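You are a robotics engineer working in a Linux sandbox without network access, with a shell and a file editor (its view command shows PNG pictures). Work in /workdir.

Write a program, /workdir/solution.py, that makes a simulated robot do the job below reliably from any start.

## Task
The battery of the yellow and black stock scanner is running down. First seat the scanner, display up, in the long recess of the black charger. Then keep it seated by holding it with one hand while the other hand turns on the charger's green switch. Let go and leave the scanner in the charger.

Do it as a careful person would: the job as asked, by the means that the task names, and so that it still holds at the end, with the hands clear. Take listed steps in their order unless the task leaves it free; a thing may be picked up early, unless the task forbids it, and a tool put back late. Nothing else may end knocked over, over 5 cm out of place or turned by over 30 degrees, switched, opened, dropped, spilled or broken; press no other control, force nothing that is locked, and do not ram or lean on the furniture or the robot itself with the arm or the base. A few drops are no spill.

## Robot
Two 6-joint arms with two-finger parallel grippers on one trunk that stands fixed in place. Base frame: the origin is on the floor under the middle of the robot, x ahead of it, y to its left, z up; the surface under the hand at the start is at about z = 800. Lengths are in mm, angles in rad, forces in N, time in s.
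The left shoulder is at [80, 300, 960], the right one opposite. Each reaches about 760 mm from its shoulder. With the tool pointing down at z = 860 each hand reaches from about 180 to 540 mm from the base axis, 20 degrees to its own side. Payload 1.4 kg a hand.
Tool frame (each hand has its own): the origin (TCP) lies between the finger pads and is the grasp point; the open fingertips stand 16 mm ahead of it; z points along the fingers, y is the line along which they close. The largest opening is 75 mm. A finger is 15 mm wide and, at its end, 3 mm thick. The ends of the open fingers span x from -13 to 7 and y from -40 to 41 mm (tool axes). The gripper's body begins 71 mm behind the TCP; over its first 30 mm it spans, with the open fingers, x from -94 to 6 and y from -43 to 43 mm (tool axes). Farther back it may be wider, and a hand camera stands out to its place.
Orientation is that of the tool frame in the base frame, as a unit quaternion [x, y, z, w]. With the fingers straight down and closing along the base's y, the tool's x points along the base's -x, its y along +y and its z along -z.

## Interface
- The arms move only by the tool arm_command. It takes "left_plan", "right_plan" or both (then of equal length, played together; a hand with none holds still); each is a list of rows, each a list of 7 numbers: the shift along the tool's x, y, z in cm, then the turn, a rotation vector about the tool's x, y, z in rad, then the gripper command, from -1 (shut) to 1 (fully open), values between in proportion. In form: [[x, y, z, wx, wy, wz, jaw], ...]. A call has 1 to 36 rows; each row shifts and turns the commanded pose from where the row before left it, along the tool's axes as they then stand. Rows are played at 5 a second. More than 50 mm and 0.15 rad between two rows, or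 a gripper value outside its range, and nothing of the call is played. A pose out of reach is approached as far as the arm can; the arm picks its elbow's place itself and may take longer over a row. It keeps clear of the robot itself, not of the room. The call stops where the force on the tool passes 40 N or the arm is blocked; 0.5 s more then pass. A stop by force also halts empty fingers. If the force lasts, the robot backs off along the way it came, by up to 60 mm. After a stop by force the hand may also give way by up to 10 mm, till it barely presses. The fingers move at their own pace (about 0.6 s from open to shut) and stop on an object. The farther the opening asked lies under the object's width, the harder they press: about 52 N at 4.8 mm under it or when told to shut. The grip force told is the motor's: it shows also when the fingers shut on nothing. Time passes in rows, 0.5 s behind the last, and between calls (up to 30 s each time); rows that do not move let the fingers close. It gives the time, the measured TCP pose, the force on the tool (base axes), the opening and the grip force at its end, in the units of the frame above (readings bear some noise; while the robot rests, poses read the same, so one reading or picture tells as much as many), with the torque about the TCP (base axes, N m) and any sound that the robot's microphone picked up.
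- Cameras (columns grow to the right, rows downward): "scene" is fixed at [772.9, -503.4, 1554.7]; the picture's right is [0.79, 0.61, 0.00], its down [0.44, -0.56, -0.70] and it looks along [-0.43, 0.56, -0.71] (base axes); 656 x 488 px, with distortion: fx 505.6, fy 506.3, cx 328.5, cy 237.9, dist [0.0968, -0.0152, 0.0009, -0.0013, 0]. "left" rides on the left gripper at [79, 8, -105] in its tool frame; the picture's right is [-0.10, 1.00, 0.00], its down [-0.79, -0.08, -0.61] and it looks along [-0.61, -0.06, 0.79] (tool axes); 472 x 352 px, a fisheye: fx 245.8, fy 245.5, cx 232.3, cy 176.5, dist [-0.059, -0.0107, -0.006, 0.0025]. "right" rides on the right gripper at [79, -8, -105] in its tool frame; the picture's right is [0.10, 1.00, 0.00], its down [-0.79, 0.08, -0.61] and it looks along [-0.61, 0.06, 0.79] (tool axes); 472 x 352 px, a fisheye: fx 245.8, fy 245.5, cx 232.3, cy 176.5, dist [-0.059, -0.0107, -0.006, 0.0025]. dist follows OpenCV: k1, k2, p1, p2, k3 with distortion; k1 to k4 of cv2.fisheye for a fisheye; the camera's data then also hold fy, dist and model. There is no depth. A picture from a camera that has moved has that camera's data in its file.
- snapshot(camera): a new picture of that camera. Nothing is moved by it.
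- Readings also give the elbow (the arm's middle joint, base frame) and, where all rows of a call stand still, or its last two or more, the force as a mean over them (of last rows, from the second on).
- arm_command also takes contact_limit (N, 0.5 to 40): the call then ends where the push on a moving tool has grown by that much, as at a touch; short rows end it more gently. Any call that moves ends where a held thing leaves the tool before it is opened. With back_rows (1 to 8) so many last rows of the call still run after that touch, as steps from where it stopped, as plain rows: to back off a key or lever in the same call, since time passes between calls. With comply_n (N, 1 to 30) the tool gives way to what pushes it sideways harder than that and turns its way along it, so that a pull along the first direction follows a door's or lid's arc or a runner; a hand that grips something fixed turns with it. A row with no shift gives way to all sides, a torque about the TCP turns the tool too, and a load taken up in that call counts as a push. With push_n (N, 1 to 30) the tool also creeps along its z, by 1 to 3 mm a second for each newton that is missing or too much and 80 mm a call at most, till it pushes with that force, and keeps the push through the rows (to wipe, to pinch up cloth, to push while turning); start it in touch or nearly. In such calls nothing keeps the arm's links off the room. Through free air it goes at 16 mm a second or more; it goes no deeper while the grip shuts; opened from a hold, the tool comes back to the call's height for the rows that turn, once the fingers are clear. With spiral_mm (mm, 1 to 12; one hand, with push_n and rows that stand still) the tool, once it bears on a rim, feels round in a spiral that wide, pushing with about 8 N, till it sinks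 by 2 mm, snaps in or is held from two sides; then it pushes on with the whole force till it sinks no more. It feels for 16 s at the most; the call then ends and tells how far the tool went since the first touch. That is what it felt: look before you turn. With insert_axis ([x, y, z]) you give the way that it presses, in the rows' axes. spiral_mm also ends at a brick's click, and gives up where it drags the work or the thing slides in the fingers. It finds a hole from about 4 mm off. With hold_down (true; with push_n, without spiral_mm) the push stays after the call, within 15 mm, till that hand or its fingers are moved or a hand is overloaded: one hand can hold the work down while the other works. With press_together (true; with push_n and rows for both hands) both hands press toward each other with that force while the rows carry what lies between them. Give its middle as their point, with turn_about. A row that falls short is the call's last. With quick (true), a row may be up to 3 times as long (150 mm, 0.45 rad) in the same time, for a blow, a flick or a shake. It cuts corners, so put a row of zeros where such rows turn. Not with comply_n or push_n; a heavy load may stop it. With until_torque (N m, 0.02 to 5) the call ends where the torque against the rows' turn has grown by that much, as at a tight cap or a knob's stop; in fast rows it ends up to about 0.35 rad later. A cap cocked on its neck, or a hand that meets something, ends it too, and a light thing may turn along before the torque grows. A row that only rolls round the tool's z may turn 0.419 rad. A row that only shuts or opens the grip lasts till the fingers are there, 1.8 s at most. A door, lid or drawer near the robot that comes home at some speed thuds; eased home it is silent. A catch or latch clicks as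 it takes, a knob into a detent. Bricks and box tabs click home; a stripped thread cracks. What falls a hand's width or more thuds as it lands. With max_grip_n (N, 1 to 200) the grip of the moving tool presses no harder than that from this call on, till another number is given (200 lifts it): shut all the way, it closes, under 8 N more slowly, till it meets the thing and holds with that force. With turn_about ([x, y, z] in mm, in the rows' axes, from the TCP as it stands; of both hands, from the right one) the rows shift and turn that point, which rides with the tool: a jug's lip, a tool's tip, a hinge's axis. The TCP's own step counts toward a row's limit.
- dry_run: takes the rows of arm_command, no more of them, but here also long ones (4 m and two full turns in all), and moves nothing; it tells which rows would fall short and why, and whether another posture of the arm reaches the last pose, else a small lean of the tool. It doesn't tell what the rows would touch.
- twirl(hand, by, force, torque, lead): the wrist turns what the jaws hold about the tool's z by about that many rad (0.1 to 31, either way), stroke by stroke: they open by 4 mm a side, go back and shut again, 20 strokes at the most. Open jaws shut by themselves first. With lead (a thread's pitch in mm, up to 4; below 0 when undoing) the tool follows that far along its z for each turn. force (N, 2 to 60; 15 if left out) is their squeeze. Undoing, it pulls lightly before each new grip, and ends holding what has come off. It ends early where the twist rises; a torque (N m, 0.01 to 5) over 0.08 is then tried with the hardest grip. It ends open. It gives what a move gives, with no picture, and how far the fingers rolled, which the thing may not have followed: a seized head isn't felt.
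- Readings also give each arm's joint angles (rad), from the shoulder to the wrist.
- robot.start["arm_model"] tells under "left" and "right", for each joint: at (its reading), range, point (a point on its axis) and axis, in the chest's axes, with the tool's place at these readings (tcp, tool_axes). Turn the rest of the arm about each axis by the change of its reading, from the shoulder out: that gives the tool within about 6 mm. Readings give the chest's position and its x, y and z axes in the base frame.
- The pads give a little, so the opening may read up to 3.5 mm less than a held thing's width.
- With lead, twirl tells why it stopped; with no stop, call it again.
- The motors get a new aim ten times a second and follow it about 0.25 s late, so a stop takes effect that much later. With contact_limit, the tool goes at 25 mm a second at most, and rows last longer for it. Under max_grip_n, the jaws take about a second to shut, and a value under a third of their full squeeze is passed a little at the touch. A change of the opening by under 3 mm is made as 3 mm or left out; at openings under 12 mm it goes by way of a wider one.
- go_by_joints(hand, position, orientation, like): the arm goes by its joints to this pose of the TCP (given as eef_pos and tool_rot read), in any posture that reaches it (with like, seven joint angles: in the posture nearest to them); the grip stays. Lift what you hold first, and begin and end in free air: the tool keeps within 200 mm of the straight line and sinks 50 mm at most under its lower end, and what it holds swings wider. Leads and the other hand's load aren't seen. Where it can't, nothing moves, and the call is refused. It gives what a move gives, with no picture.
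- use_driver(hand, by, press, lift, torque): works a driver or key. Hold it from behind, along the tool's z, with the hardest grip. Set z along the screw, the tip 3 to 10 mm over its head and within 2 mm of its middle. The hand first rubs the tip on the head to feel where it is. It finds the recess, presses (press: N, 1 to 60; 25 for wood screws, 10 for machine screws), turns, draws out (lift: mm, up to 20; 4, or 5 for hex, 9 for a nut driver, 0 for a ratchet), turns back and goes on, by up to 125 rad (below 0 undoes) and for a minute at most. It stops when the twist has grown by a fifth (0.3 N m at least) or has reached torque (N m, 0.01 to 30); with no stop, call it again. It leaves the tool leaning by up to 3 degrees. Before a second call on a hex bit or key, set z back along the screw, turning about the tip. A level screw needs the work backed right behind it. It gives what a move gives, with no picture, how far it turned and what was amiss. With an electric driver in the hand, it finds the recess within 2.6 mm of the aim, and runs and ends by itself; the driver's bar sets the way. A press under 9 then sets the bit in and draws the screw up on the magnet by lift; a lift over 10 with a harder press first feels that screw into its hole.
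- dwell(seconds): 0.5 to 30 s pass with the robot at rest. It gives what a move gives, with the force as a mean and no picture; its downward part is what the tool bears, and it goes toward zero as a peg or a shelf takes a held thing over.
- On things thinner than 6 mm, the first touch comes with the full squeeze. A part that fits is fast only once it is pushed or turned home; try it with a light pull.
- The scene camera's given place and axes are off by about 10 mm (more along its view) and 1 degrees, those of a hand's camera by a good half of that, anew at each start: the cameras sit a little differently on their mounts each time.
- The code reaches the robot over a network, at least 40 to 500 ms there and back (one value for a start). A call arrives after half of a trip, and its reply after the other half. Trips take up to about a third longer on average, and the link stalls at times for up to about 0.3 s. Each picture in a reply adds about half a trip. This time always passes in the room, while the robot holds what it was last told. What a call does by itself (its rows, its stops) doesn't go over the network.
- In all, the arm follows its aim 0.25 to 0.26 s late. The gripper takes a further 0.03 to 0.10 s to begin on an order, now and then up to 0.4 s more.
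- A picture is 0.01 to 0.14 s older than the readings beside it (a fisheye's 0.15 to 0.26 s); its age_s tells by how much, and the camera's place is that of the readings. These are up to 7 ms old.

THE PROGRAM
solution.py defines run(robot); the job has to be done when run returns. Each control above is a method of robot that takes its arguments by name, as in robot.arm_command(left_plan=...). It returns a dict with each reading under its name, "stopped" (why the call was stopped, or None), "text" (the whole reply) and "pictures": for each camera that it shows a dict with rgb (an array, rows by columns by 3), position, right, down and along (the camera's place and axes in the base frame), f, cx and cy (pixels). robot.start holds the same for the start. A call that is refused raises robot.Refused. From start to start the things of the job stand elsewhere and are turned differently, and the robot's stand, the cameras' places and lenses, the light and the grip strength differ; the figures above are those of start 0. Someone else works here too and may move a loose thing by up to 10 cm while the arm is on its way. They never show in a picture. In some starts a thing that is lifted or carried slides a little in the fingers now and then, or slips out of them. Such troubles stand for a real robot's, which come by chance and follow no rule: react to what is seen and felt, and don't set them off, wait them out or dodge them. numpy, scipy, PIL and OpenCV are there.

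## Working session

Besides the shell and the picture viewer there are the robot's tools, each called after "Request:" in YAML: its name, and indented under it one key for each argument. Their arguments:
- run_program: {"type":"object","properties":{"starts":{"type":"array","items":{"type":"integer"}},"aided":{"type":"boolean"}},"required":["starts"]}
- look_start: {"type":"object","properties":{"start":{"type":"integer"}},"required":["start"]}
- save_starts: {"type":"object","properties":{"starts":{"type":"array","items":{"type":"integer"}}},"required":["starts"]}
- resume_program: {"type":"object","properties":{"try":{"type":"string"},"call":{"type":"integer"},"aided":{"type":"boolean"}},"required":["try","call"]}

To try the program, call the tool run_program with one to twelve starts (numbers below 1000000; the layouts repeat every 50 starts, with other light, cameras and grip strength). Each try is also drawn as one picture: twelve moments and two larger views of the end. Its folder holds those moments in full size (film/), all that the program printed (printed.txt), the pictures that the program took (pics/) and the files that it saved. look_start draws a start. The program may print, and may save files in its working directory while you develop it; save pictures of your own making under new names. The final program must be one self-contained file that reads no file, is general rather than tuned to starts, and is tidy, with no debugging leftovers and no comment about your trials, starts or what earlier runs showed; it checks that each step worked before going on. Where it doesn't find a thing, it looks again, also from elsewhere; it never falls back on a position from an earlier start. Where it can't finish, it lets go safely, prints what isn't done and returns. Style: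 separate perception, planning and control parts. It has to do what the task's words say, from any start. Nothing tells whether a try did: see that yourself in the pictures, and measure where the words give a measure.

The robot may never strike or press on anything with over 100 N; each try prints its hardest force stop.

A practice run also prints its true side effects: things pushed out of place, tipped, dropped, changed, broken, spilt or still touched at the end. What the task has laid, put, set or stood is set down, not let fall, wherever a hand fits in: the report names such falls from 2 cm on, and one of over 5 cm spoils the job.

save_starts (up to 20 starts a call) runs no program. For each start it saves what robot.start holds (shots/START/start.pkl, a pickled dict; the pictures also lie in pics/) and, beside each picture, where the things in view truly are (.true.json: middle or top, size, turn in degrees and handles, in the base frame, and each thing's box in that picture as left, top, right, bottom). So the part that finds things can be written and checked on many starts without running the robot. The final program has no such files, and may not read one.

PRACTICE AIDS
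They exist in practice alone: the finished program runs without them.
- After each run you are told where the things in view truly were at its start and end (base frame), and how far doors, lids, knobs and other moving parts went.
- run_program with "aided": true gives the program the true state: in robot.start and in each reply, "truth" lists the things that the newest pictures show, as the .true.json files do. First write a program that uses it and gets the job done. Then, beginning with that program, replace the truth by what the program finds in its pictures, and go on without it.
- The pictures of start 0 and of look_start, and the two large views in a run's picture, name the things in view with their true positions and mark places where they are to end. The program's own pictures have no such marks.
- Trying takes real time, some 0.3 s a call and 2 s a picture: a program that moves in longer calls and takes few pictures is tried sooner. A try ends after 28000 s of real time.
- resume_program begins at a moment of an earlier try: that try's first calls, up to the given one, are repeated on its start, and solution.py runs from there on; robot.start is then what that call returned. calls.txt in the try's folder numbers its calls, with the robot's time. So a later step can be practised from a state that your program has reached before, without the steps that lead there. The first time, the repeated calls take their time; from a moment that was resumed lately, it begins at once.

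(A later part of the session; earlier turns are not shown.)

```bash
cd /workdir/dev && wc -l src/* && cat src/a_geometry.py
```

```text
  233 src/a_geometry.py
  231 src/b_perception.py
   74 src/c_sight.py
  214 src/d_planning.py
  254 src/e_control.py
 1006 total
"""Seat the stock scanner in its charger, hold it there, and switch the charger on.

The left hand lays the scanner in the recess and keeps hold of it; the right hand watches with its
camera and then pushes the green lever over. Shape models are fitted to the pictures, which tells
where the things are and also where the soft arms truly stand.

Lengths are in mm. A pose is a 4 x 4 matrix, in the base frame unless said otherwise. A step is a
shift and a rotation vector (six numbers, base axes).
"""
import itertools
from collections import namedtuple
from functools import cached_property, lru_cache

import cv2
import numpy as np
from numpy.linalg import inv, norm
from scipy.ndimage import map_coordinates
from scipy.spatial import ConvexHull
from scipy.spatial.transform import Rotation


class Trouble(Exception):
    """A step of the job could not be done."""


# ======================================================================================
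# Geometry
# ======================================================================================

def pose(rotation, position):
    T = np.eye(4)
    T[:3, :3], T[:3, 3] = rotation, position
    return T


def spin(vector):
    return cv2.Rodrigues(np.array(vector, float))[0]


def shift(x=0, y=0, z=0):
    return pose(np.eye(3), (x, y, z))


def turn(axis, degrees):
    return pose(spin(np.eye(3)['xyz'.index(axis)] * np.radians(degrees)), (0, 0, 0))


def pointing(heading, tilt=0):
    """A tool that points down, with its fingers swung by `tilt` degrees toward `heading`."""
    return turn('z', heading) @ turn('y', 180 - tilt)


def apply(T, points):
    return np.asarray(points, float) @ T[:3, :3].T + T[:3, 3]


def nudge(T, step):
    return pose(spin(step[3:]) @ T[:3, :3], T[:3, 3] + step[:3])


def gap(goal, start):
    """The step that nudges `start` into `goal`."""
    rotation = Rotation.from_matrix(goal[:3, :3] @ start[:3, :3].T)
    return np.concatenate([goal[:3, 3] - start[:3, 3], rotation.as_rotvec()])


def apart(a, b):
    """How far two poses lie apart, in mm and in degrees."""
    step = gap(a, b)
    return norm(step[:3]), np.degrees(norm(step[3:]))


def line(start, goal, mm=15, degrees=5):
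    """Evenly spaced poses from just after `start` up to `goal`."""
    far, turned = apart(goal, start)
    count = int(np.ceil(max(far / mm, turned / degrees, 1)))
    step = gap(goal, start) / count
    return [nudge(start, step * k) for k in range(1, count + 1)]


def unit(vectors):
    return vectors / np.maximum(norm(vectors, axis=-1, keepdims=True), 1e-9)


def bearing(vector):
    """The direction of a vector seen from above, in degrees."""
    return np.degrees(np.arctan2(vector[1], vector[0]))


# ======================================================================================
# Shapes
# ======================================================================================

BENCH = 800
OCTANT = unit(np.array([v for v in itertools.product(range(4), repeat=3) if sum(v) == 3], float))
SIGNS = np.array(list(itertools.product((-1, 1), repeat=3)))
BALL = unit(np.array([v for v in itertools.product((-1, 0, 1), repeat=3) if any(v)], float))


def box(x, y, z, radius=0):
    """The corner points of a box, given its ranges and the rounding of its edges."""
    low, high = np.sort([x, y, z]).T
    corners = np.where(SIGNS > 0, high - radius, low + radius).astype(float)
    return np.unique(np.vstack(corners[:, None] + radius * OCTANT * SIGNS[:, None]), axis=0)


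def disc(x, y, z, radius):
    angles = np.arange(16) * np.pi / 8
    return np.array([(x + radius * np.cos(a), y + radius * np.sin(a), h) for h in z for a in angles])


def grid(x, y, z):
    return np.stack(np.meshgrid(x, y, z, indexing='ij'), -1).reshape(-1, 3).astype(float)


class Part:
    """A convex solid, or a flat wall with the direction that it faces.

    Its tone names the colour channel in which it stands out from what lies around it.
    """

    def __init__(self, corners, tone=None, facing=None):
        self.corners, self.tone, self.facing = np.asarray(corners, float), tone, facing

    @cached_property
    def planes(self):
        return np.unique(ConvexHull(self.corners).equations.round(4), axis=0)

    @cached_property
    def bounds(self):
        """How far it reaches in each direction of BALL."""
        return (self.corners @ BALL.T).max(0)

    @cached_property
    def skin(self):
        """Points spread over the surface."""
        mix = np.array([m for m in itertools.product(range(9), repeat=3) if sum(m) == 8]) / 8
        points = np.vstack([self.corners, *(mix @ self.corners[ConvexHull(self.corners).simplices])])
        _, first = np.unique((points / 11).round(), axis=0, return_index=True)
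        return points[first]


# A shape has parts, and spots by which it is first picked out: (colour, weight, points).
Shape = namedtuple('Shape', 'parts spots')

# The scanner's origin is under its middle; x runs from the handle to the yellow head.
HANDLE_WIDTH, HEAD_WIDTH = 34.5, 59.5
SCANNER = Shape(
    [Part(box((7.8, 82), (-29.7, 29.7), (0, 35.8), 8.9), 'yellow'),
     Part(box((-82.4, 7), (-17.3, 17.3), (0, 28.8), 7), 'dark'),
     Part(box((37.6, 67), (-27.7, 27.7), (35.8, 38)), 'dark'),
     Part(disc(-14.7, 0, (33.5, 33.7), 13.1), 'light'),
     Part(disc(-14.7, 0, (33.7, 40), 8.8), 'red')],
    [('yellow', 4, grid((18, 30, 74), (-18, 0, 18), (35,))),
     ('dark', 1, grid((43, 62), (-21, 21), (37,))),
     ('dark', 3, grid((-72, -60, -48, -36), (-6, 6), (20,))),
     ('red', 2, grid((-15,), (0,), (39,)))])

# The charger's origin is on the bench under the middle of the recess; x runs away from the lever.
RECESS_FLOOR, RIM = 25, 36
LEVER_PIVOT, LEVER_THROW = (-53, -55, 25), 28


def lever(degrees, pivot=LEVER_PIVOT):
    return apply(shift(*pivot) @ turn('y', degrees), box((-4.5, 4.5), (-7.5, 7.5), (0, 30.6), 4.4))


def charger_parts(lever_degrees):
    parts = [Part(box((-112.3, 116.2), (-69.3, 69.3), (0, 25), 5.6), 'dark')]
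    if lever_degrees is not None:
        parts.append(Part(lever(lever_degrees), 'green'))
    z = (RECESS_FLOOR, RIM)
    for s in (-1, 1):
        parts += [Part(box((-93, 93), (33 * s, 39 * s), z)), Part(box((87 * s, 93 * s), (-39, 39), z))]
        for x, y, out in ((93, 39, s), (87, 33, -s)):
            parts += [Part(box((-x, x), (y * s, y * s), z), 'wall', (0, out, 0)),
                      Part(box((x * s, x * s), (-y, y), z), 'wall', (out, 0, 0))]
    return parts


CHARGER = Shape(
    charger_parts(-LEVER_THROW),
    [('dark', 4, grid((-100, -35, 35, 104), (-57, 0, 57), (24,))),
     ('light', 2, grid((-138, 142), (-45, 45), (12,))),
     ('light', 2, grid((-100, 0, 100), (-95, 95), (12,))),
     ('green', 2, grid((-62,), (-55,), (42,)))])

# The tall thickness gauge is only in the way. Its origin is under its rod; x runs to its column.
GAUGE = Shape(
    [Part(box((-60, 100), (-60, 60), (0, 31), 5), 'dark'),
     Part(box((60, 99), (-18, 18), (25, 169), 4), 'dark'),
     Part(box((10, 60), (-18, 18), (133, 167), 3), 'dark'),
     Part(box((8, 39), (-39, 39), (172, 234), 6), 'dark'),
     Part(lever(-LEVER_THROW, (60, -40, 30)), 'red'),
     Part(box((-46, 26), (-36, 36), (31, 50))),
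     Part(box((-12, 12), (-12, 12), (50, 200))),
     Part(box((-14, 14), (0, 82), (101, 129)))],
    [('dark', 3, grid((-50, 0, 45, 90), (-51, 51), (24,))),
     ('dark', 1, grid((80,), (0,), (70, 110, 150))),
     ('dark', 1.5, grid((23,), (-25, 25), (190, 220))),
     ('light', 1.5, grid((-85,), (-45, 0, 45), (10,))),
     ('light', 1.5, grid((-30, 20, 70), (-88, 88), (10,))),
     ('red', 1.5, grid((51,), (-40,), (47,)))])

SHAPES = {'scanner': SCANNER, 'charger': CHARGER, 'gauge': GAUGE}

# The bench, the robot's chest and pole, and the room left to other things on either side of the work.
SURROUNDINGS = [Part(box((150, 1000), (-900, 900), (700, BENCH))),
                Part(box((-150, 140), (-500, 500), (700, 850))),
                Part(box((-40, 40), (-40, 40), (850, 1600))),
                Part(box((200, 900), (-900, -235), (BENCH, 845))),
                Part(box((200, 900), (460, 900), (BENCH, 920)))]


@lru_cache(maxsize=None)
def hand_parts(side, opening):
    """The gripper in the tool frame; side is 1 for left, -1 for right. The last two parts bear the camera."""
    tip, neck = grid((7, -4.8), (0, 2.9), (16,)), grid((7, -23.6), (0, 6.9), (-8.7,))
    root = np.vstack([grid((7, -65.8), (4, 23.3), (-62.5,)), grid((7, -65.8), (4, 23.3), (-49,))])
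    solids = []
    for s in (-1, 1):
        for corners, tone in ((np.vstack([tip, neck]), 'dark'), (np.vstack([neck, root]), 'dark'),
                              (box((-94, -60), (0, 23.3), (-68, -60)), None)):
            solids.append(((corners + (0, opening / 2, 0)) * (1, s, 1), tone))
    solids += [(box((-20, 7.8), (opening / 2 - 35, opening / 2 + 23.3), (-67.4, -62.8)), 'dark'),
               (box((-8, -0.6), (-37.3, 43.5), (-77.4, -69.4)), 'dark'),
               (box((-94, -3), (-44, 44), (-100, -69)), None),
               (disc(-43.4, 0, (-200, -100), 32), None),
               (box((-20, 75), (-6, 14), (-135, -108)), None),
               (apply(shift(86, 8, -114) @ turn('y', -38), 12.5 * SIGNS), None)]
    return [Part(corners * (1, side, 1), tone) for corners, tone in solids]
```

```bash
cd /workdir/dev && cat src/b_perception.py src/c_sight.py
```

```text
# ======================================================================================
# Perception
# ======================================================================================

def doubt(across, up, tilt, yaw):
    """The standard deviations of a pose's step, from mm and degrees."""
    return np.concatenate([(across, across, up), np.radians((tilt, tilt, yaw))]) + 1e-6


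KNOWN, LYING, LOOSE = doubt(0, 0, 0, 0), doubt(6, 0, 0, 4), doubt(6, 6, 4, 4)
WORK_AREA = (180, 800), (-300, 520)
TONES = ('dark', 'light', 'wall', 'yellow', 'red', 'green')
Outline = namedtuple('Outline', 'pixels normals tones owners motion')


class Body:
    """Parts at an estimated pose, with the doubt in that pose."""

    def __init__(self, parts, T, spread=KNOWN):
        self.parts, self.T, self.spread = parts, T, spread


class View:
    """A picture, and the estimated pose of its camera with the doubt in that pose."""

    def __init__(self, picture, T, spread, blockers=()):
        """`blockers` are the corner points of convex things that hide what is behind them."""
        self.lens, self.T, self.spread = picture, T, spread
        rgb = cv2.GaussianBlur(picture['rgb'].astype(np.float32), (0, 0), 0.7)
        self.free = self._unblocked(rgb.shape[:2], blockers)
        plain = rgb[self.free & (np.ptp(rgb, axis=2) < 0.3 * rgb.max(2)) & (rgb.mean(2) > 90)]
        self.rgb = rgb * 160 / np.median(plain, axis=0) if len(plain) else rgb
        r, g, b = np.moveaxis(self.rgb, 2, 0)
        grey = (r + g) / 2
        self.tones = np.stack([-grey, grey, -3 * grey, grey - b, r - (g + b) / 2, g - (r + b) / 2])

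    def _unblocked(self, size, blockers):
        rows, columns = np.indices(size)
        free = np.zeros(size, np.uint8)
        free[3:-3, 3:-3] = 1
        if self.lens['model'] == 'fisheye':
            free[np.hypot(columns - self.lens['cx'], rows - self.lens['cy']) > 0.92 * self.lens['f']] = 0
        for corners in blockers:
            ahead = unit(apply(inv(self.T), corners))[:, 2] > (0.1 if self.lens['model'] == 'fisheye' else 0.5)
            if ahead.sum() > 2:
                hull = cv2.convexHull(self.project(corners[ahead]).round().astype(np.int32))
                cv2.fillConvexPoly(free, hull, 0)
        return cv2.erode(free, np.ones((5, 5), np.uint8)) > 0

    def project(self, points):
        x, y, z = ((points - self.T[:3, 3]) @ self.T[:3, :3]).T
        lens, k = self.lens, self.lens['dist']
        if lens['model'] == 'fisheye':
            r = np.maximum(np.hypot(x, y), 1e-9)
            angle = np.minimum(np.arctan2(r, z), 1.4)
            scale = angle * np.polyval([k[3], k[2], k[1], k[0], 1], angle ** 2) / r
            u, v = x * scale, y * scale
        else:
            x, y = x / np.maximum(z, 1), y / np.maximum(z, 1)
            r2 = x * x + y * y
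            scale = np.polyval([k[4], k[1], k[0], 1], np.minimum(r2, 1.5))
            u = x * scale + 2 * k[2] * x * y + k[3] * (r2 + 2 * x * x)
            v = y * scale + 2 * k[3] * x * y + k[2] * (r2 + 2 * y * y)
        return np.stack([lens['f'] * u + lens['cx'], lens['fy'] * v + lens['cy']], 1)

    def cells(self, pixels):
        """Row and column indices of pixels; those off the picture fall on its border."""
        columns, rows = np.moveaxis(pixels.round().clip(0, np.array(self.free.shape[::-1]) - 1), -1, 0)
        return rows.astype(int), columns.astype(int)

    @cached_property
    def colours(self):
        """For each colour, how well each pixel has it: from -1 to 1, and 0 where the view is blocked."""
        r, g, b = np.moveaxis(self.rgb, 2, 0)
        grey = (r + g + b) / 3
        maps = {'light': (grey - 110) / 25,
                'dark': (120 - cv2.erode(grey, np.ones((3, 3), np.uint8))) / 25,
                'yellow': np.minimum(5 * (g - b) / np.maximum(r - b, 1) - 2.7, (np.minimum(r, g) - b - 25) / 12),
                'red': (r - np.maximum(g, b) - 22) / 12,
                'green': (g - np.maximum(r, b) - 22) / 12}
        return {name: (np.clip(m, -1, 1) * self.free).astype(np.float32) for name, m in maps.items()}

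    def colour_share(self, colour, points):
        return self.colours[colour][self.cells(self.project(points))].mean()


def candidates(view, shape, height, count=4, cell=5, rim=32):
    """The upright poses over the bench at which the shape's spots best have their colours."""
    xs, ys = (np.arange(low - rim * cell, high + rim * cell, cell) for low, high in WORK_AREA)
    ground = grid(xs, ys, [height])
    maps, spots = {}, []
    for colour, weight, points in shape.spots:
        for x, y, z in points:
            if (colour, z) not in maps:
                flat = view.colours[colour][view.cells(view.project(ground + (0, 0, z)))].reshape(len(xs), -1)
                if colour in ('red', 'green'):
                    flat = cv2.dilate(flat, np.ones((3, 3), np.uint8))
                maps[colour, z] = cv2.blur(flat, (3, 3))
            spots.append((maps[colour, z] * np.float32(weight / len(points)), (x, y)))
    scores = np.zeros((48, len(xs) - 2 * rim, len(ys) - 2 * rim), np.float32)
    rotations = [turn('z', 7.5 * k) for k in range(48)]
    for score, rotation in zip(scores, rotations):
        for flat, place in spots:
            i, j = (rotation[:2, :2] @ place / cell).round().astype(int) + rim
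            score += flat[i:i + score.shape[0], j:j + score.shape[1]]
    for _ in range(count):
        k, i, j = np.unravel_index(scores.argmax(), scores.shape)
        if scores[k, i, j] < 0.25 * sum(weight for _, weight, _ in shape.spots):
            return
        T, (colour, _, points) = shift(xs[i + rim], ys[j + rim], height) @ rotations[k], shape.spots[0]
        if view.colour_share(colour, apply(T, points)) > 0:
            yield T
        scores[np.arange(k - 2, k + 3) % 48, max(i - 8, 0):i + 9, max(j - 8, 0):j + 9] = 0


def silhouette(part, eye, spacing):
    """Points on a part's outline as seen from `eye`, the outline's direction and the way out of it."""
    corners, middle = part.corners, part.corners.mean(0)
    rays = unit(corners - eye)
    along = unit(rays.mean(0))
    if (rays @ along).min() < 0.05 or (part.facing and unit(eye - middle) @ part.facing < 0.15):
        return np.zeros((3, 0, 3))
    across = np.linalg.svd(along[None])[2][1:]
    flat = (1000 * rays @ across.T / (rays @ along)[:, None]).astype(np.float32)
    first = cv2.convexHull(flat, returnPoints=False)[:, 0]
    second = np.roll(first, -1)
    arcs = np.concatenate([[0], np.cumsum(norm(rays[second] - rays[first], axis=1))])
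    at = np.interp(np.arange(spacing / 2, arcs[-1], spacing), arcs, np.arange(len(arcs)))
    edge, share = at.astype(int), at[:, None] % 1
    sides = corners[second[edge]] - corners[first[edge]]
    points = corners[first[edge]] + share * sides
    out = np.cross(sides, points - eye)
    return np.array([points, unit(sides), unit(out * np.sum(out * (points - middle), 1, keepdims=True))])


def hidden(points, eye, part):
    """Which points the part hides from the eye."""
    rays = eye - points
    depth = points @ part.planes[:, :3].T + part.planes[:, 3] + 0.3
    slope = rays @ part.planes[:, :3].T
    cut = -depth / np.where(np.abs(slope) < 1e-9, 1e-9, slope)
    return np.where(slope < 0, 1, cut).min(1).clip(None, 1) > np.where(slope < 0, cut, 0).max(1).clip(0)


def outline(view, bodies):
    """The visible edges of the bodies, and how they move in the picture with each body and the camera."""
    pieces = []
    for owner, body in enumerate(bodies):
        eye = apply(inv(body.T), view.T[:3, 3])
        for part in body.parts:
            if part.tone:
                points, sides, out = silhouette(part, eye, 4 / view.lens['f']) @ body.T[:3, :3].T
                labels = np.tile((TONES.index(part.tone), owner), (len(points), 1))
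                pieces.append(np.hstack([points + body.T[:3, 3], sides, out, labels]))
    table = np.vstack(pieces)
    table = table[view.free[view.cells(view.project(table[:, :3]))]]
    for body in bodies:
        back = inv(body.T)
        for part in body.parts:
            if not part.facing:
                table = table[~hidden(apply(back, table[:, :3]), apply(back, view.T[:3, 3]), part)]
    points, sides, out, (tones, owners) = table[:, :3], table[:, 3:6], table[:, 6:9], table[:, 9:].T.astype(int)
    pixels = view.project(points)
    slope = np.stack([view.project(points + 0.1 * axis) - pixels for axis in np.eye(3)], 2) / 0.1
    normals = unit(np.einsum('nij,nj->ni', slope, sides))[:, ::-1] * (1, -1)
    normals *= np.sign(np.einsum('ni,nij,nj->n', normals, slope, out))[:, None]
    shares = [owners == k for k in range(len(bodies))] + [-np.ones(len(points))]
    motion = [share[:, None, None] * np.dstack([slope, np.cross((points - item.T[:3, 3])[:, None], slope)])
              for share, item in zip(shares, [*bodies, view])]
    return Outline(pixels, normals, tones, owners, np.dstack(motion))


def edge_offsets(view, edges, reach):
    """How far each edge lies off its place along its normal, and how clearly it shows, from 0 to 1."""
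    steps = np.arange(-reach - 1, reach + 1.01, 0.5)
    places = edges.pixels[:, None] + steps[:, None] * edges.normals[:, None]
    tones = np.broadcast_to(edges.tones[:, None], places.shape[:2])
    sideways = edges.normals[:, None, ::-1] * (1, -1)
    profile = np.mean([map_coordinates(view.tones, [tones, *(places + k * sideways).T[::-1].swapaxes(1, 2)],
                                       order=1, mode='nearest') for k in (-1, 0, 1)], 0)
    fall = profile[:, :-2] - profile[:, 2:]
    before, here, after, steps = fall[:, :-2], fall[:, 1:-1], fall[:, 2:], steps[2:-2]
    merit = ((here >= before) & (here > after)) * np.sqrt(here.clip(0)) * np.exp(-0.5 * (steps / reach) ** 2)
    best = np.arange(len(merit)), merit.argmax(1)
    fine = (before - after)[best] / np.minimum((before - 2 * here + after)[best], -1e-6)
    return steps[best[1]] + 0.25 * fine.clip(-1, 1), (merit[best] > 0) * ((here[best] - 3) / 10).clip(0, 1)


def rough_step(view, edges, spread, draws=1500):
    """Of random steps drawn within the doubt, the one that best lays the outline on the picture."""
    random = np.random.default_rng(0)
    mean, covariance = np.zeros(len(spread)), np.eye(len(spread))
    thin = 1 + len(edges.pixels) // 400
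    pixels, normals, tones, _, motion = (field[::thin] for field in edges)
    for blur in (6, 4, 3, 2, 1.5):
        slopes = np.gradient([cv2.GaussianBlur(tone, (0, 0), blur) * blur for tone in view.tones], axis=(2, 1))
        trials = random.multivariate_normal(mean, covariance, draws)
        rows, columns = view.cells(pixels + np.tensordot(trials * spread, motion, (1, 2)))
        fall = -sum(slope[tones, rows, columns] * normal for slope, normal in zip(slopes, normals.T))
        merit = thin * np.sum(np.tanh(fall / 25) * view.free[rows, columns], 1) - np.sum(trials ** 2, 1)
        elite = trials[np.argsort(-merit)[:50]]
        mean, covariance = elite.mean(0), 1.5 * np.cov(elite.T)
    return elite[:5].mean(0) * spread


def fit(view, bodies):
    """Move the bodies and the camera, within their doubt, till the outlines lie on the picture's edges.

    Returns for each body the number of outline points that met an edge, and their share of all.
    """
    items = [*bodies, view]
    priors, spread = [item.T for item in items], np.concatenate([item.spread for item in items])
    for reach in (None, 7, 5, 4, 3, 2, 2):
        edges = outline(view, bodies)
        if len(edges.pixels) < 12:
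            return [(0, 0.0)] * len(bodies)
        if reach is None:
            step = rough_step(view, edges, spread)
        else:
            offsets, clarity = edge_offsets(view, edges, reach)
            weights = 2 * clarity / (1 + (4 * offsets / reach) ** 2) ** 2
            J = np.einsum('ni,nij->nj', edges.normals, edges.motion) * spread
            strayed = np.concatenate([gap(item.T, prior) for item, prior in zip(items, priors)]) / spread
            step = spread * np.linalg.solve(J.T * weights @ J + np.eye(len(spread)), J.T * weights @ offsets - strayed)
        for item, own in zip(items, step.reshape(-1, 6)):
            item.T = nudge(item.T, own)
    met = (clarity > 0.3) & (np.abs(offsets) < 1)
    return [(met[edges.owners == k].sum(), met[edges.owners == k].sum() / max(np.sum(edges.owners == k), 1))
            for k in range(len(bodies))]


def camera_pose(picture):
    axes = np.array([picture['right'], picture['down'], picture['along']]).T
    return pose(Rotation.from_matrix(axes).as_matrix(), picture['position'])


def true_mount(picture, tool, side, opening):
    """A hand camera's pose in the tool frame, found from how it sees its own fingers."""
    given = inv(tool) @ camera_pose(picture)
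    view = View(picture, given, doubt(5, 5, 0.5, 0.5))
    (count, _), = fit(view, [Body(hand_parts(side, opening)[:-2], np.eye(4))])
    return view.T if count > 80 else given


def lever_angle(view, charger):
    """The lean of the green lever in degrees, from -LEVER_THROW (off) to LEVER_THROW (on); or None."""
    angles = np.arange(-32, 33, 4)
    core = grid((-2, 2), (-4, 0, 4), (12, 17, 22, 27))
    shares = np.array([view.colour_share('green', apply(charger @ shift(*LEVER_PIVOT) @ turn('y', a), core))
                       for a in angles])
    return angles[shares > shares.max() - 0.1].mean() if shares.max() > max(0.3, shares.min() + 0.5) else None


class Sight:
    """Takes the pictures and keeps what they have shown."""

    def __init__(self, robot, hands):
        self.robot, self.hands = robot, hands
        self.things = {}

    def view(self, camera):
        picture = self.robot.snapshot(camera=camera)['pictures'][camera]
        blockers = [apply(body.T, part.corners) for name, hand in self.hands.items() if name != camera
                    for body in hand.bodies() for part in body.parts]
        if camera not in self.hands:
            return View(picture, camera_pose(picture), doubt(15, 15, 0.8, 0.8), blockers)
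        hand = self.hands[camera]
        blockers += [apply(hand.pose, part.corners) for part in hand.parts[:-2]]
        return View(picture, hand.pose @ hand.mount, hand.spread, blockers)

    def locate(self, camera, name, guess=None, search=True):
        """Look for a thing: near a guess (a Body) first, then all over the bench.

        When it is found, all that the picture tells is kept: its pose and that of the hand that
        bears the camera. Returns the view, or None.
        """
        view, shape = self.view(camera), SHAPES[name]
        guesses = [guess] if guess else []
        if search:
            found = (self.resting(name, T) for T in candidates(view, shape, BENCH))
            guesses = itertools.chain(guesses, found)
        expected = view.T
        for body in guesses:
            things = {other: Body(thing.parts, thing.T, thing.spread) for other, thing in self.things.items()
                      if other != 'scanner'}
            things[name] = Body(body.parts, body.T, body.spread)
            view.T = expected
            count, share = dict(zip(things, fit(view, list(things.values()))))[name]
            if count >= 35 and share >= (0.5 if body is guess else 0.58):
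                self.things.update(things)
                if camera in self.hands:
                    self.hands[camera].seen_at(view.T @ inv(self.hands[camera].mount))
                return view
        return None

    def resting(self, name, T):
        """A guess at a thing that rests at about this pose: flat on the bench, or anyhow on the charger."""
        flat = shift(*T[:2, 3], BENCH) @ turn('z', bearing(T[:3, 0]))
        if name == 'scanner' and 'charger' in self.things:
            skin = apply(flat, np.vstack([part.skin for part in SCANNER.parts]))
            if Obstacles([self.things['charger']]).clearance(skin) < -4:
                return Body(SCANNER.parts, T, LOOSE)
        return Body(SHAPES[name].parts, flat, LYING)
```

```bash
cd /workdir/dev && cat src/d_planning.py
```

```text
# ======================================================================================
# Planning
# ======================================================================================

class Linkage:
    """The joints of one arm, from the robot's own model of it."""

    JOINTS = [0, 1, 3, 4, 5, 6]

    def __init__(self, start, name):
        model = start['arm_model'][name]
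        chest = pose(np.array(start['chest axes']).T, start['chest position'])
        self.zero, limits, points, axes = (np.array(model[key])[self.JOINTS]
                                           for key in ('at', 'range', 'point', 'axis'))
        self.low, self.high = limits[:, 0] + (0.1, 0.1, 0.42, 0.1, 0.1, 0.1), limits[:, 1] - 0.1
        self.points, self.axes = apply(chest, points), unit(axes @ chest[:3, :3].T)
        self.tool = chest @ pose(Rotation.from_matrix(np.array(model['tool_axes']).T).as_matrix(), model['tcp'])

    def forward(self, joints):
        """The tool's pose, and for each joint a point on its axis and that axis."""
        T, points, axes = np.eye(4), [], []
        for point, axis, angle in zip(self.points, self.axes, joints - self.zero):
            points.append(apply(T, point))
            axes.append(T[:3, :3] @ axis)
            rotation = spin(axis * angle)
            T = T @ pose(rotation, point - rotation @ point)
        return T @ self.tool, np.array(points), np.array(axes)

    def solve(self, goal, joints=None):
        """The joint angles, near `joints` if given, that put the tool at `goal`; None if out of reach."""
        if joints is None:
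            swing = bearing(goal[:3, 3] - self.points[0]) - bearing(self.tool[:3, 3] - self.points[0])
            roll = (bearing(goal[:3, 1]) - bearing(self.tool[:3, 1]) - swing + 180) % 360 - 180
            joints = self.zero + np.radians([swing, 0, 0, 0, 0, roll]) * self.axes[:, 2]
        for _ in range(25):
            T, points, axes = self.forward(joints)
            error = gap(goal, T) * (1, 1, 1, 200, 200, 200)
            if norm(error) < 0.5:
                return joints if np.all((joints > self.low) & (joints < self.high)) else None
            J = np.hstack([np.cross(axes, T[:3, 3] - points), 200 * axes])
            step = np.linalg.solve(J @ J.T + 4 * np.eye(6), J @ error)
            joints = joints + step / max(1, 2 * np.abs(step).max())
        return None

    def links(self, joints):
        """The arm from the elbow to the wrist and, last, the upper arm, as rods: (end, end, radius)."""
        T, points, _ = self.forward(joints)
        wrist = apply(T, (-43.4, 0, -166.7))
        return [(wrist, wrist + 70 * unit(points[4] - wrist), 40), (points[3], wrist, 38),
                (points[2], points[3], 50), (points[1], points[2], 40)]


class Obstacles:
    """Bodies to keep clear of."""

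    def __init__(self, bodies):
        solids = [(body.T, part) for body in bodies for part in body.parts if not part.facing]
        normals = np.array([BALL @ T[:3, :3].T for T, _ in solids])
        bounds = np.array([part.bounds + n @ T[:3, 3] for (T, part), n in zip(solids, normals)])
        self.normals, self.bounds = normals.astype(np.float32), bounds.astype(np.float32)[..., None]

    def clearance(self, points, radii=0):
        """The least distance from balls at these points to the bodies; below 0 inside them."""
        return ((self.normals @ points.T.astype(np.float32) - self.bounds).max(1) - radii).min()


class Planner:
    """Finds ways among the bodies for a hand with its fingers at one opening, and for what it holds."""

    def __init__(self, hand, bodies, opening, held=None):
        self.hand = hand
        self.obstacles = Obstacles([*bodies, Body(SURROUNDINGS, np.eye(4))])
        skin = [part.skin for part in hand_parts(hand.side, opening)]
        if held is not None:
            skin += [apply(held, part.skin) for part in SCANNER.parts[:2]]
        self.skin = np.vstack(skin)

    def check(self, T, near=None):
        """The joint angles and the clearance with the hand at T."""
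        joints = self.hand.linkage.solve(self.hand.reading_at(T), near)
        if joints is None:
            return None, -np.inf
        rods = self.hand.linkage.links(joints)[:-1]
        points = np.vstack([apply(T, self.skin)] + [np.linspace(a, b, 8) for a, b, _ in rods])
        radii = np.concatenate([np.zeros(len(self.skin))] + [np.full(8, radius) for *_, radius in rods])
        return joints, self.obstacles.clearance(points, radii)

    def clearances(self, poses):
        joints = None
        for T in poses:
            joints, clearance = self.check(T, joints)
            yield clearance

    def route(self, start, goal, level=False, margin=15, tries=80):
        """The poses to pass, in straight lines, from start to goal; None if no way is found.

        The margin may shrink toward ends that are themselves tight. A level route keeps its height.
        """
        ends = [(T, min(self.check(T)[1], margin) - 2) for T in (start, goal)]
        if ends[1][1] < -2:
            return None
        for stops in itertools.islice(self._detours(start, goal, level), tries):
            poses = [T for a, b in zip([start] + stops, stops) for T in line(a, b, 20, 8)]
            if all(clearance > min(margin, *(tight + 0.15 * apart(T, end)[0] for end, tight in ends))
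                   for T, clearance in zip(poses, self.clearances(poses))):
                return stops
        return None

    @staticmethod
    def _detours(start, goal, level):
        """The straight way, then ways round one stop that lies farther and farther off it."""
        yield [goal]
        random = np.random.default_rng(0)
        for count in itertools.count():
            size = min(40 + 3 * count, 200)
            step = gap(goal, start) * random.uniform(0, 1, 2).repeat(3)
            aside = random.uniform((-1, -1, 0, 0, 0, -0.012), (1, 1, 0 if level else 1.2, 0, 0, 0.012)) * size
            yield [nudge(nudge(start, step), aside), goal]


def raised(T, height):
    return shift(z=height) @ T


# A grip is the tool's pose in the scanner's frame. The goal is the scanner's pose; None for the recess.
Move = namedtuple('Move', 'grip width opening way_there goal')
HOVER, CARRY, OVER_RIM = 65, 28, 22


def seat_of(charger):
    return charger @ shift(z=RECESS_FLOOR)


def gate_of(charger):
    """Where the scanner waits before the charger, high enough to pass over the rim."""
    return seat_of(charger) @ shift(-212, 0, OVER_RIM)


def seating_grips(hand, things):
    """The grips on the handle with which the hand reaches the recess, the easiest first."""
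    charger = things['charger'].T
    planner = Planner(hand, [things['charger']], round(HANDLE_WIDTH))
    rated = []
    for x, tilt in itertools.product((-45, -55, -62), (25, 32, 38, 44, 48, 51, 54)):
        grip = shift(x, 0, 21) @ pointing(0, tilt)
        checks = [planner.check(T @ grip) for T in (seat_of(charger), raised(seat_of(charger), 30), gate_of(charger))]
        if all(clearance > 1 for _, clearance in checks):
            elbow = min(joints[2] for joints, _ in checks)
            rated.append((tilt - 0.5 * x + 100 * max(0.8 - elbow, 0), grip))
    return [grip for _, grip in sorted(rated, key=lambda pair: pair[0])][:6]


def turning_grips():
    """Grips from above, with the scanner's width there, for moving it to a better place."""
    for tilt, heading, x in itertools.product((0, 18, -18, 35, -35), (0, 180), (-34, -48, -62)):
        yield shift(x, 0, 22) @ pointing(heading, tilt), HANDLE_WIDTH
    for tilt, heading in itertools.product((0, 18, -18, 35, -35), (0, 180)):
        yield shift(48, 0, 23) @ pointing(heading, tilt), HEAD_WIDTH


def fitting_opening(hand, things, grip, width, margin):
    """The widest opening with which the hand can come down to this grip; or None."""
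    T = things['scanner'].T @ grip
    for opening in ((64, 54, 47) if width == HANDLE_WIDTH else (75,)):
        others = Planner(hand, [body for name, body in things.items() if name != 'scanner'], opening)
        whole = Planner(hand, list(things.values()), opening)
        descent = line(raised(T, HOVER), T)
        if (all(clearance > 3 for clearance in whole.clearances(descent[::-1]))
                and all(clearance > margin for clearance in others.clearances(raised(P, margin) for P in descent))):
            return opening
    return None


def staging_places(hand, things, grips):
    """Places on the bench from which the scanner can be taken straight to the recess."""
    for x, y, heading in sorted(itertools.product((-225, -260, -290), (0, 50, 100, -50), (0, -25, -50, 25)),
                                key=lambda place: abs(place[0] + 225) + abs(place[1]) + 2 * abs(place[2])):
        T = things['charger'].T @ shift(x, y) @ turn('z', heading)
        if fitting_opening(hand, {**things, 'scanner': Body(SCANNER.parts, T)}, grips[0], HANDLE_WIDTH, 20):
            yield T


def plan_move(hand, other_arm, things):
    """How to take the scanner to the recess or, failing that, to a place from where that can be done."""
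    scanner, charger = things['scanner'].T, things['charger'].T
    fixed = [body for name, body in things.items() if name != 'scanner'] + other_arm
    grips = seating_grips(hand, things)
    if not grips:
        raise Trouble('the recess is out of reach')

    def moves(grip, width, goals, margin):
        opening = fitting_opening(hand, things, grip, width, margin)
        start = scanner @ grip
        way = opening and Planner(hand, fixed + [things['scanner']], opening).route(hand.pose, raised(start, HOVER))
        carrier = Planner(hand, fixed, round(width), inv(grip))
        for goal in goals if way else ():
            end = gate_of(charger) if goal is None else raised(goal, CARRY)
            if carrier.route(raised(start, CARRY), end @ grip, level=True, tries=40):
                yield Move(grip, width, opening, way, goal)

    def all_moves():
        for grip in grips:
            yield from moves(grip, HANDLE_WIDTH, [None], 10)
        places = list(itertools.islice(staging_places(hand, things, grips), 12))
        for margin in (10, 4):
            for grip, width in turning_grips():
                yield from moves(grip, width, places, margin)

    move = next(all_moves(), None)
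    if move is None:
        raise Trouble('the hand finds no way to the scanner')
    return move
```

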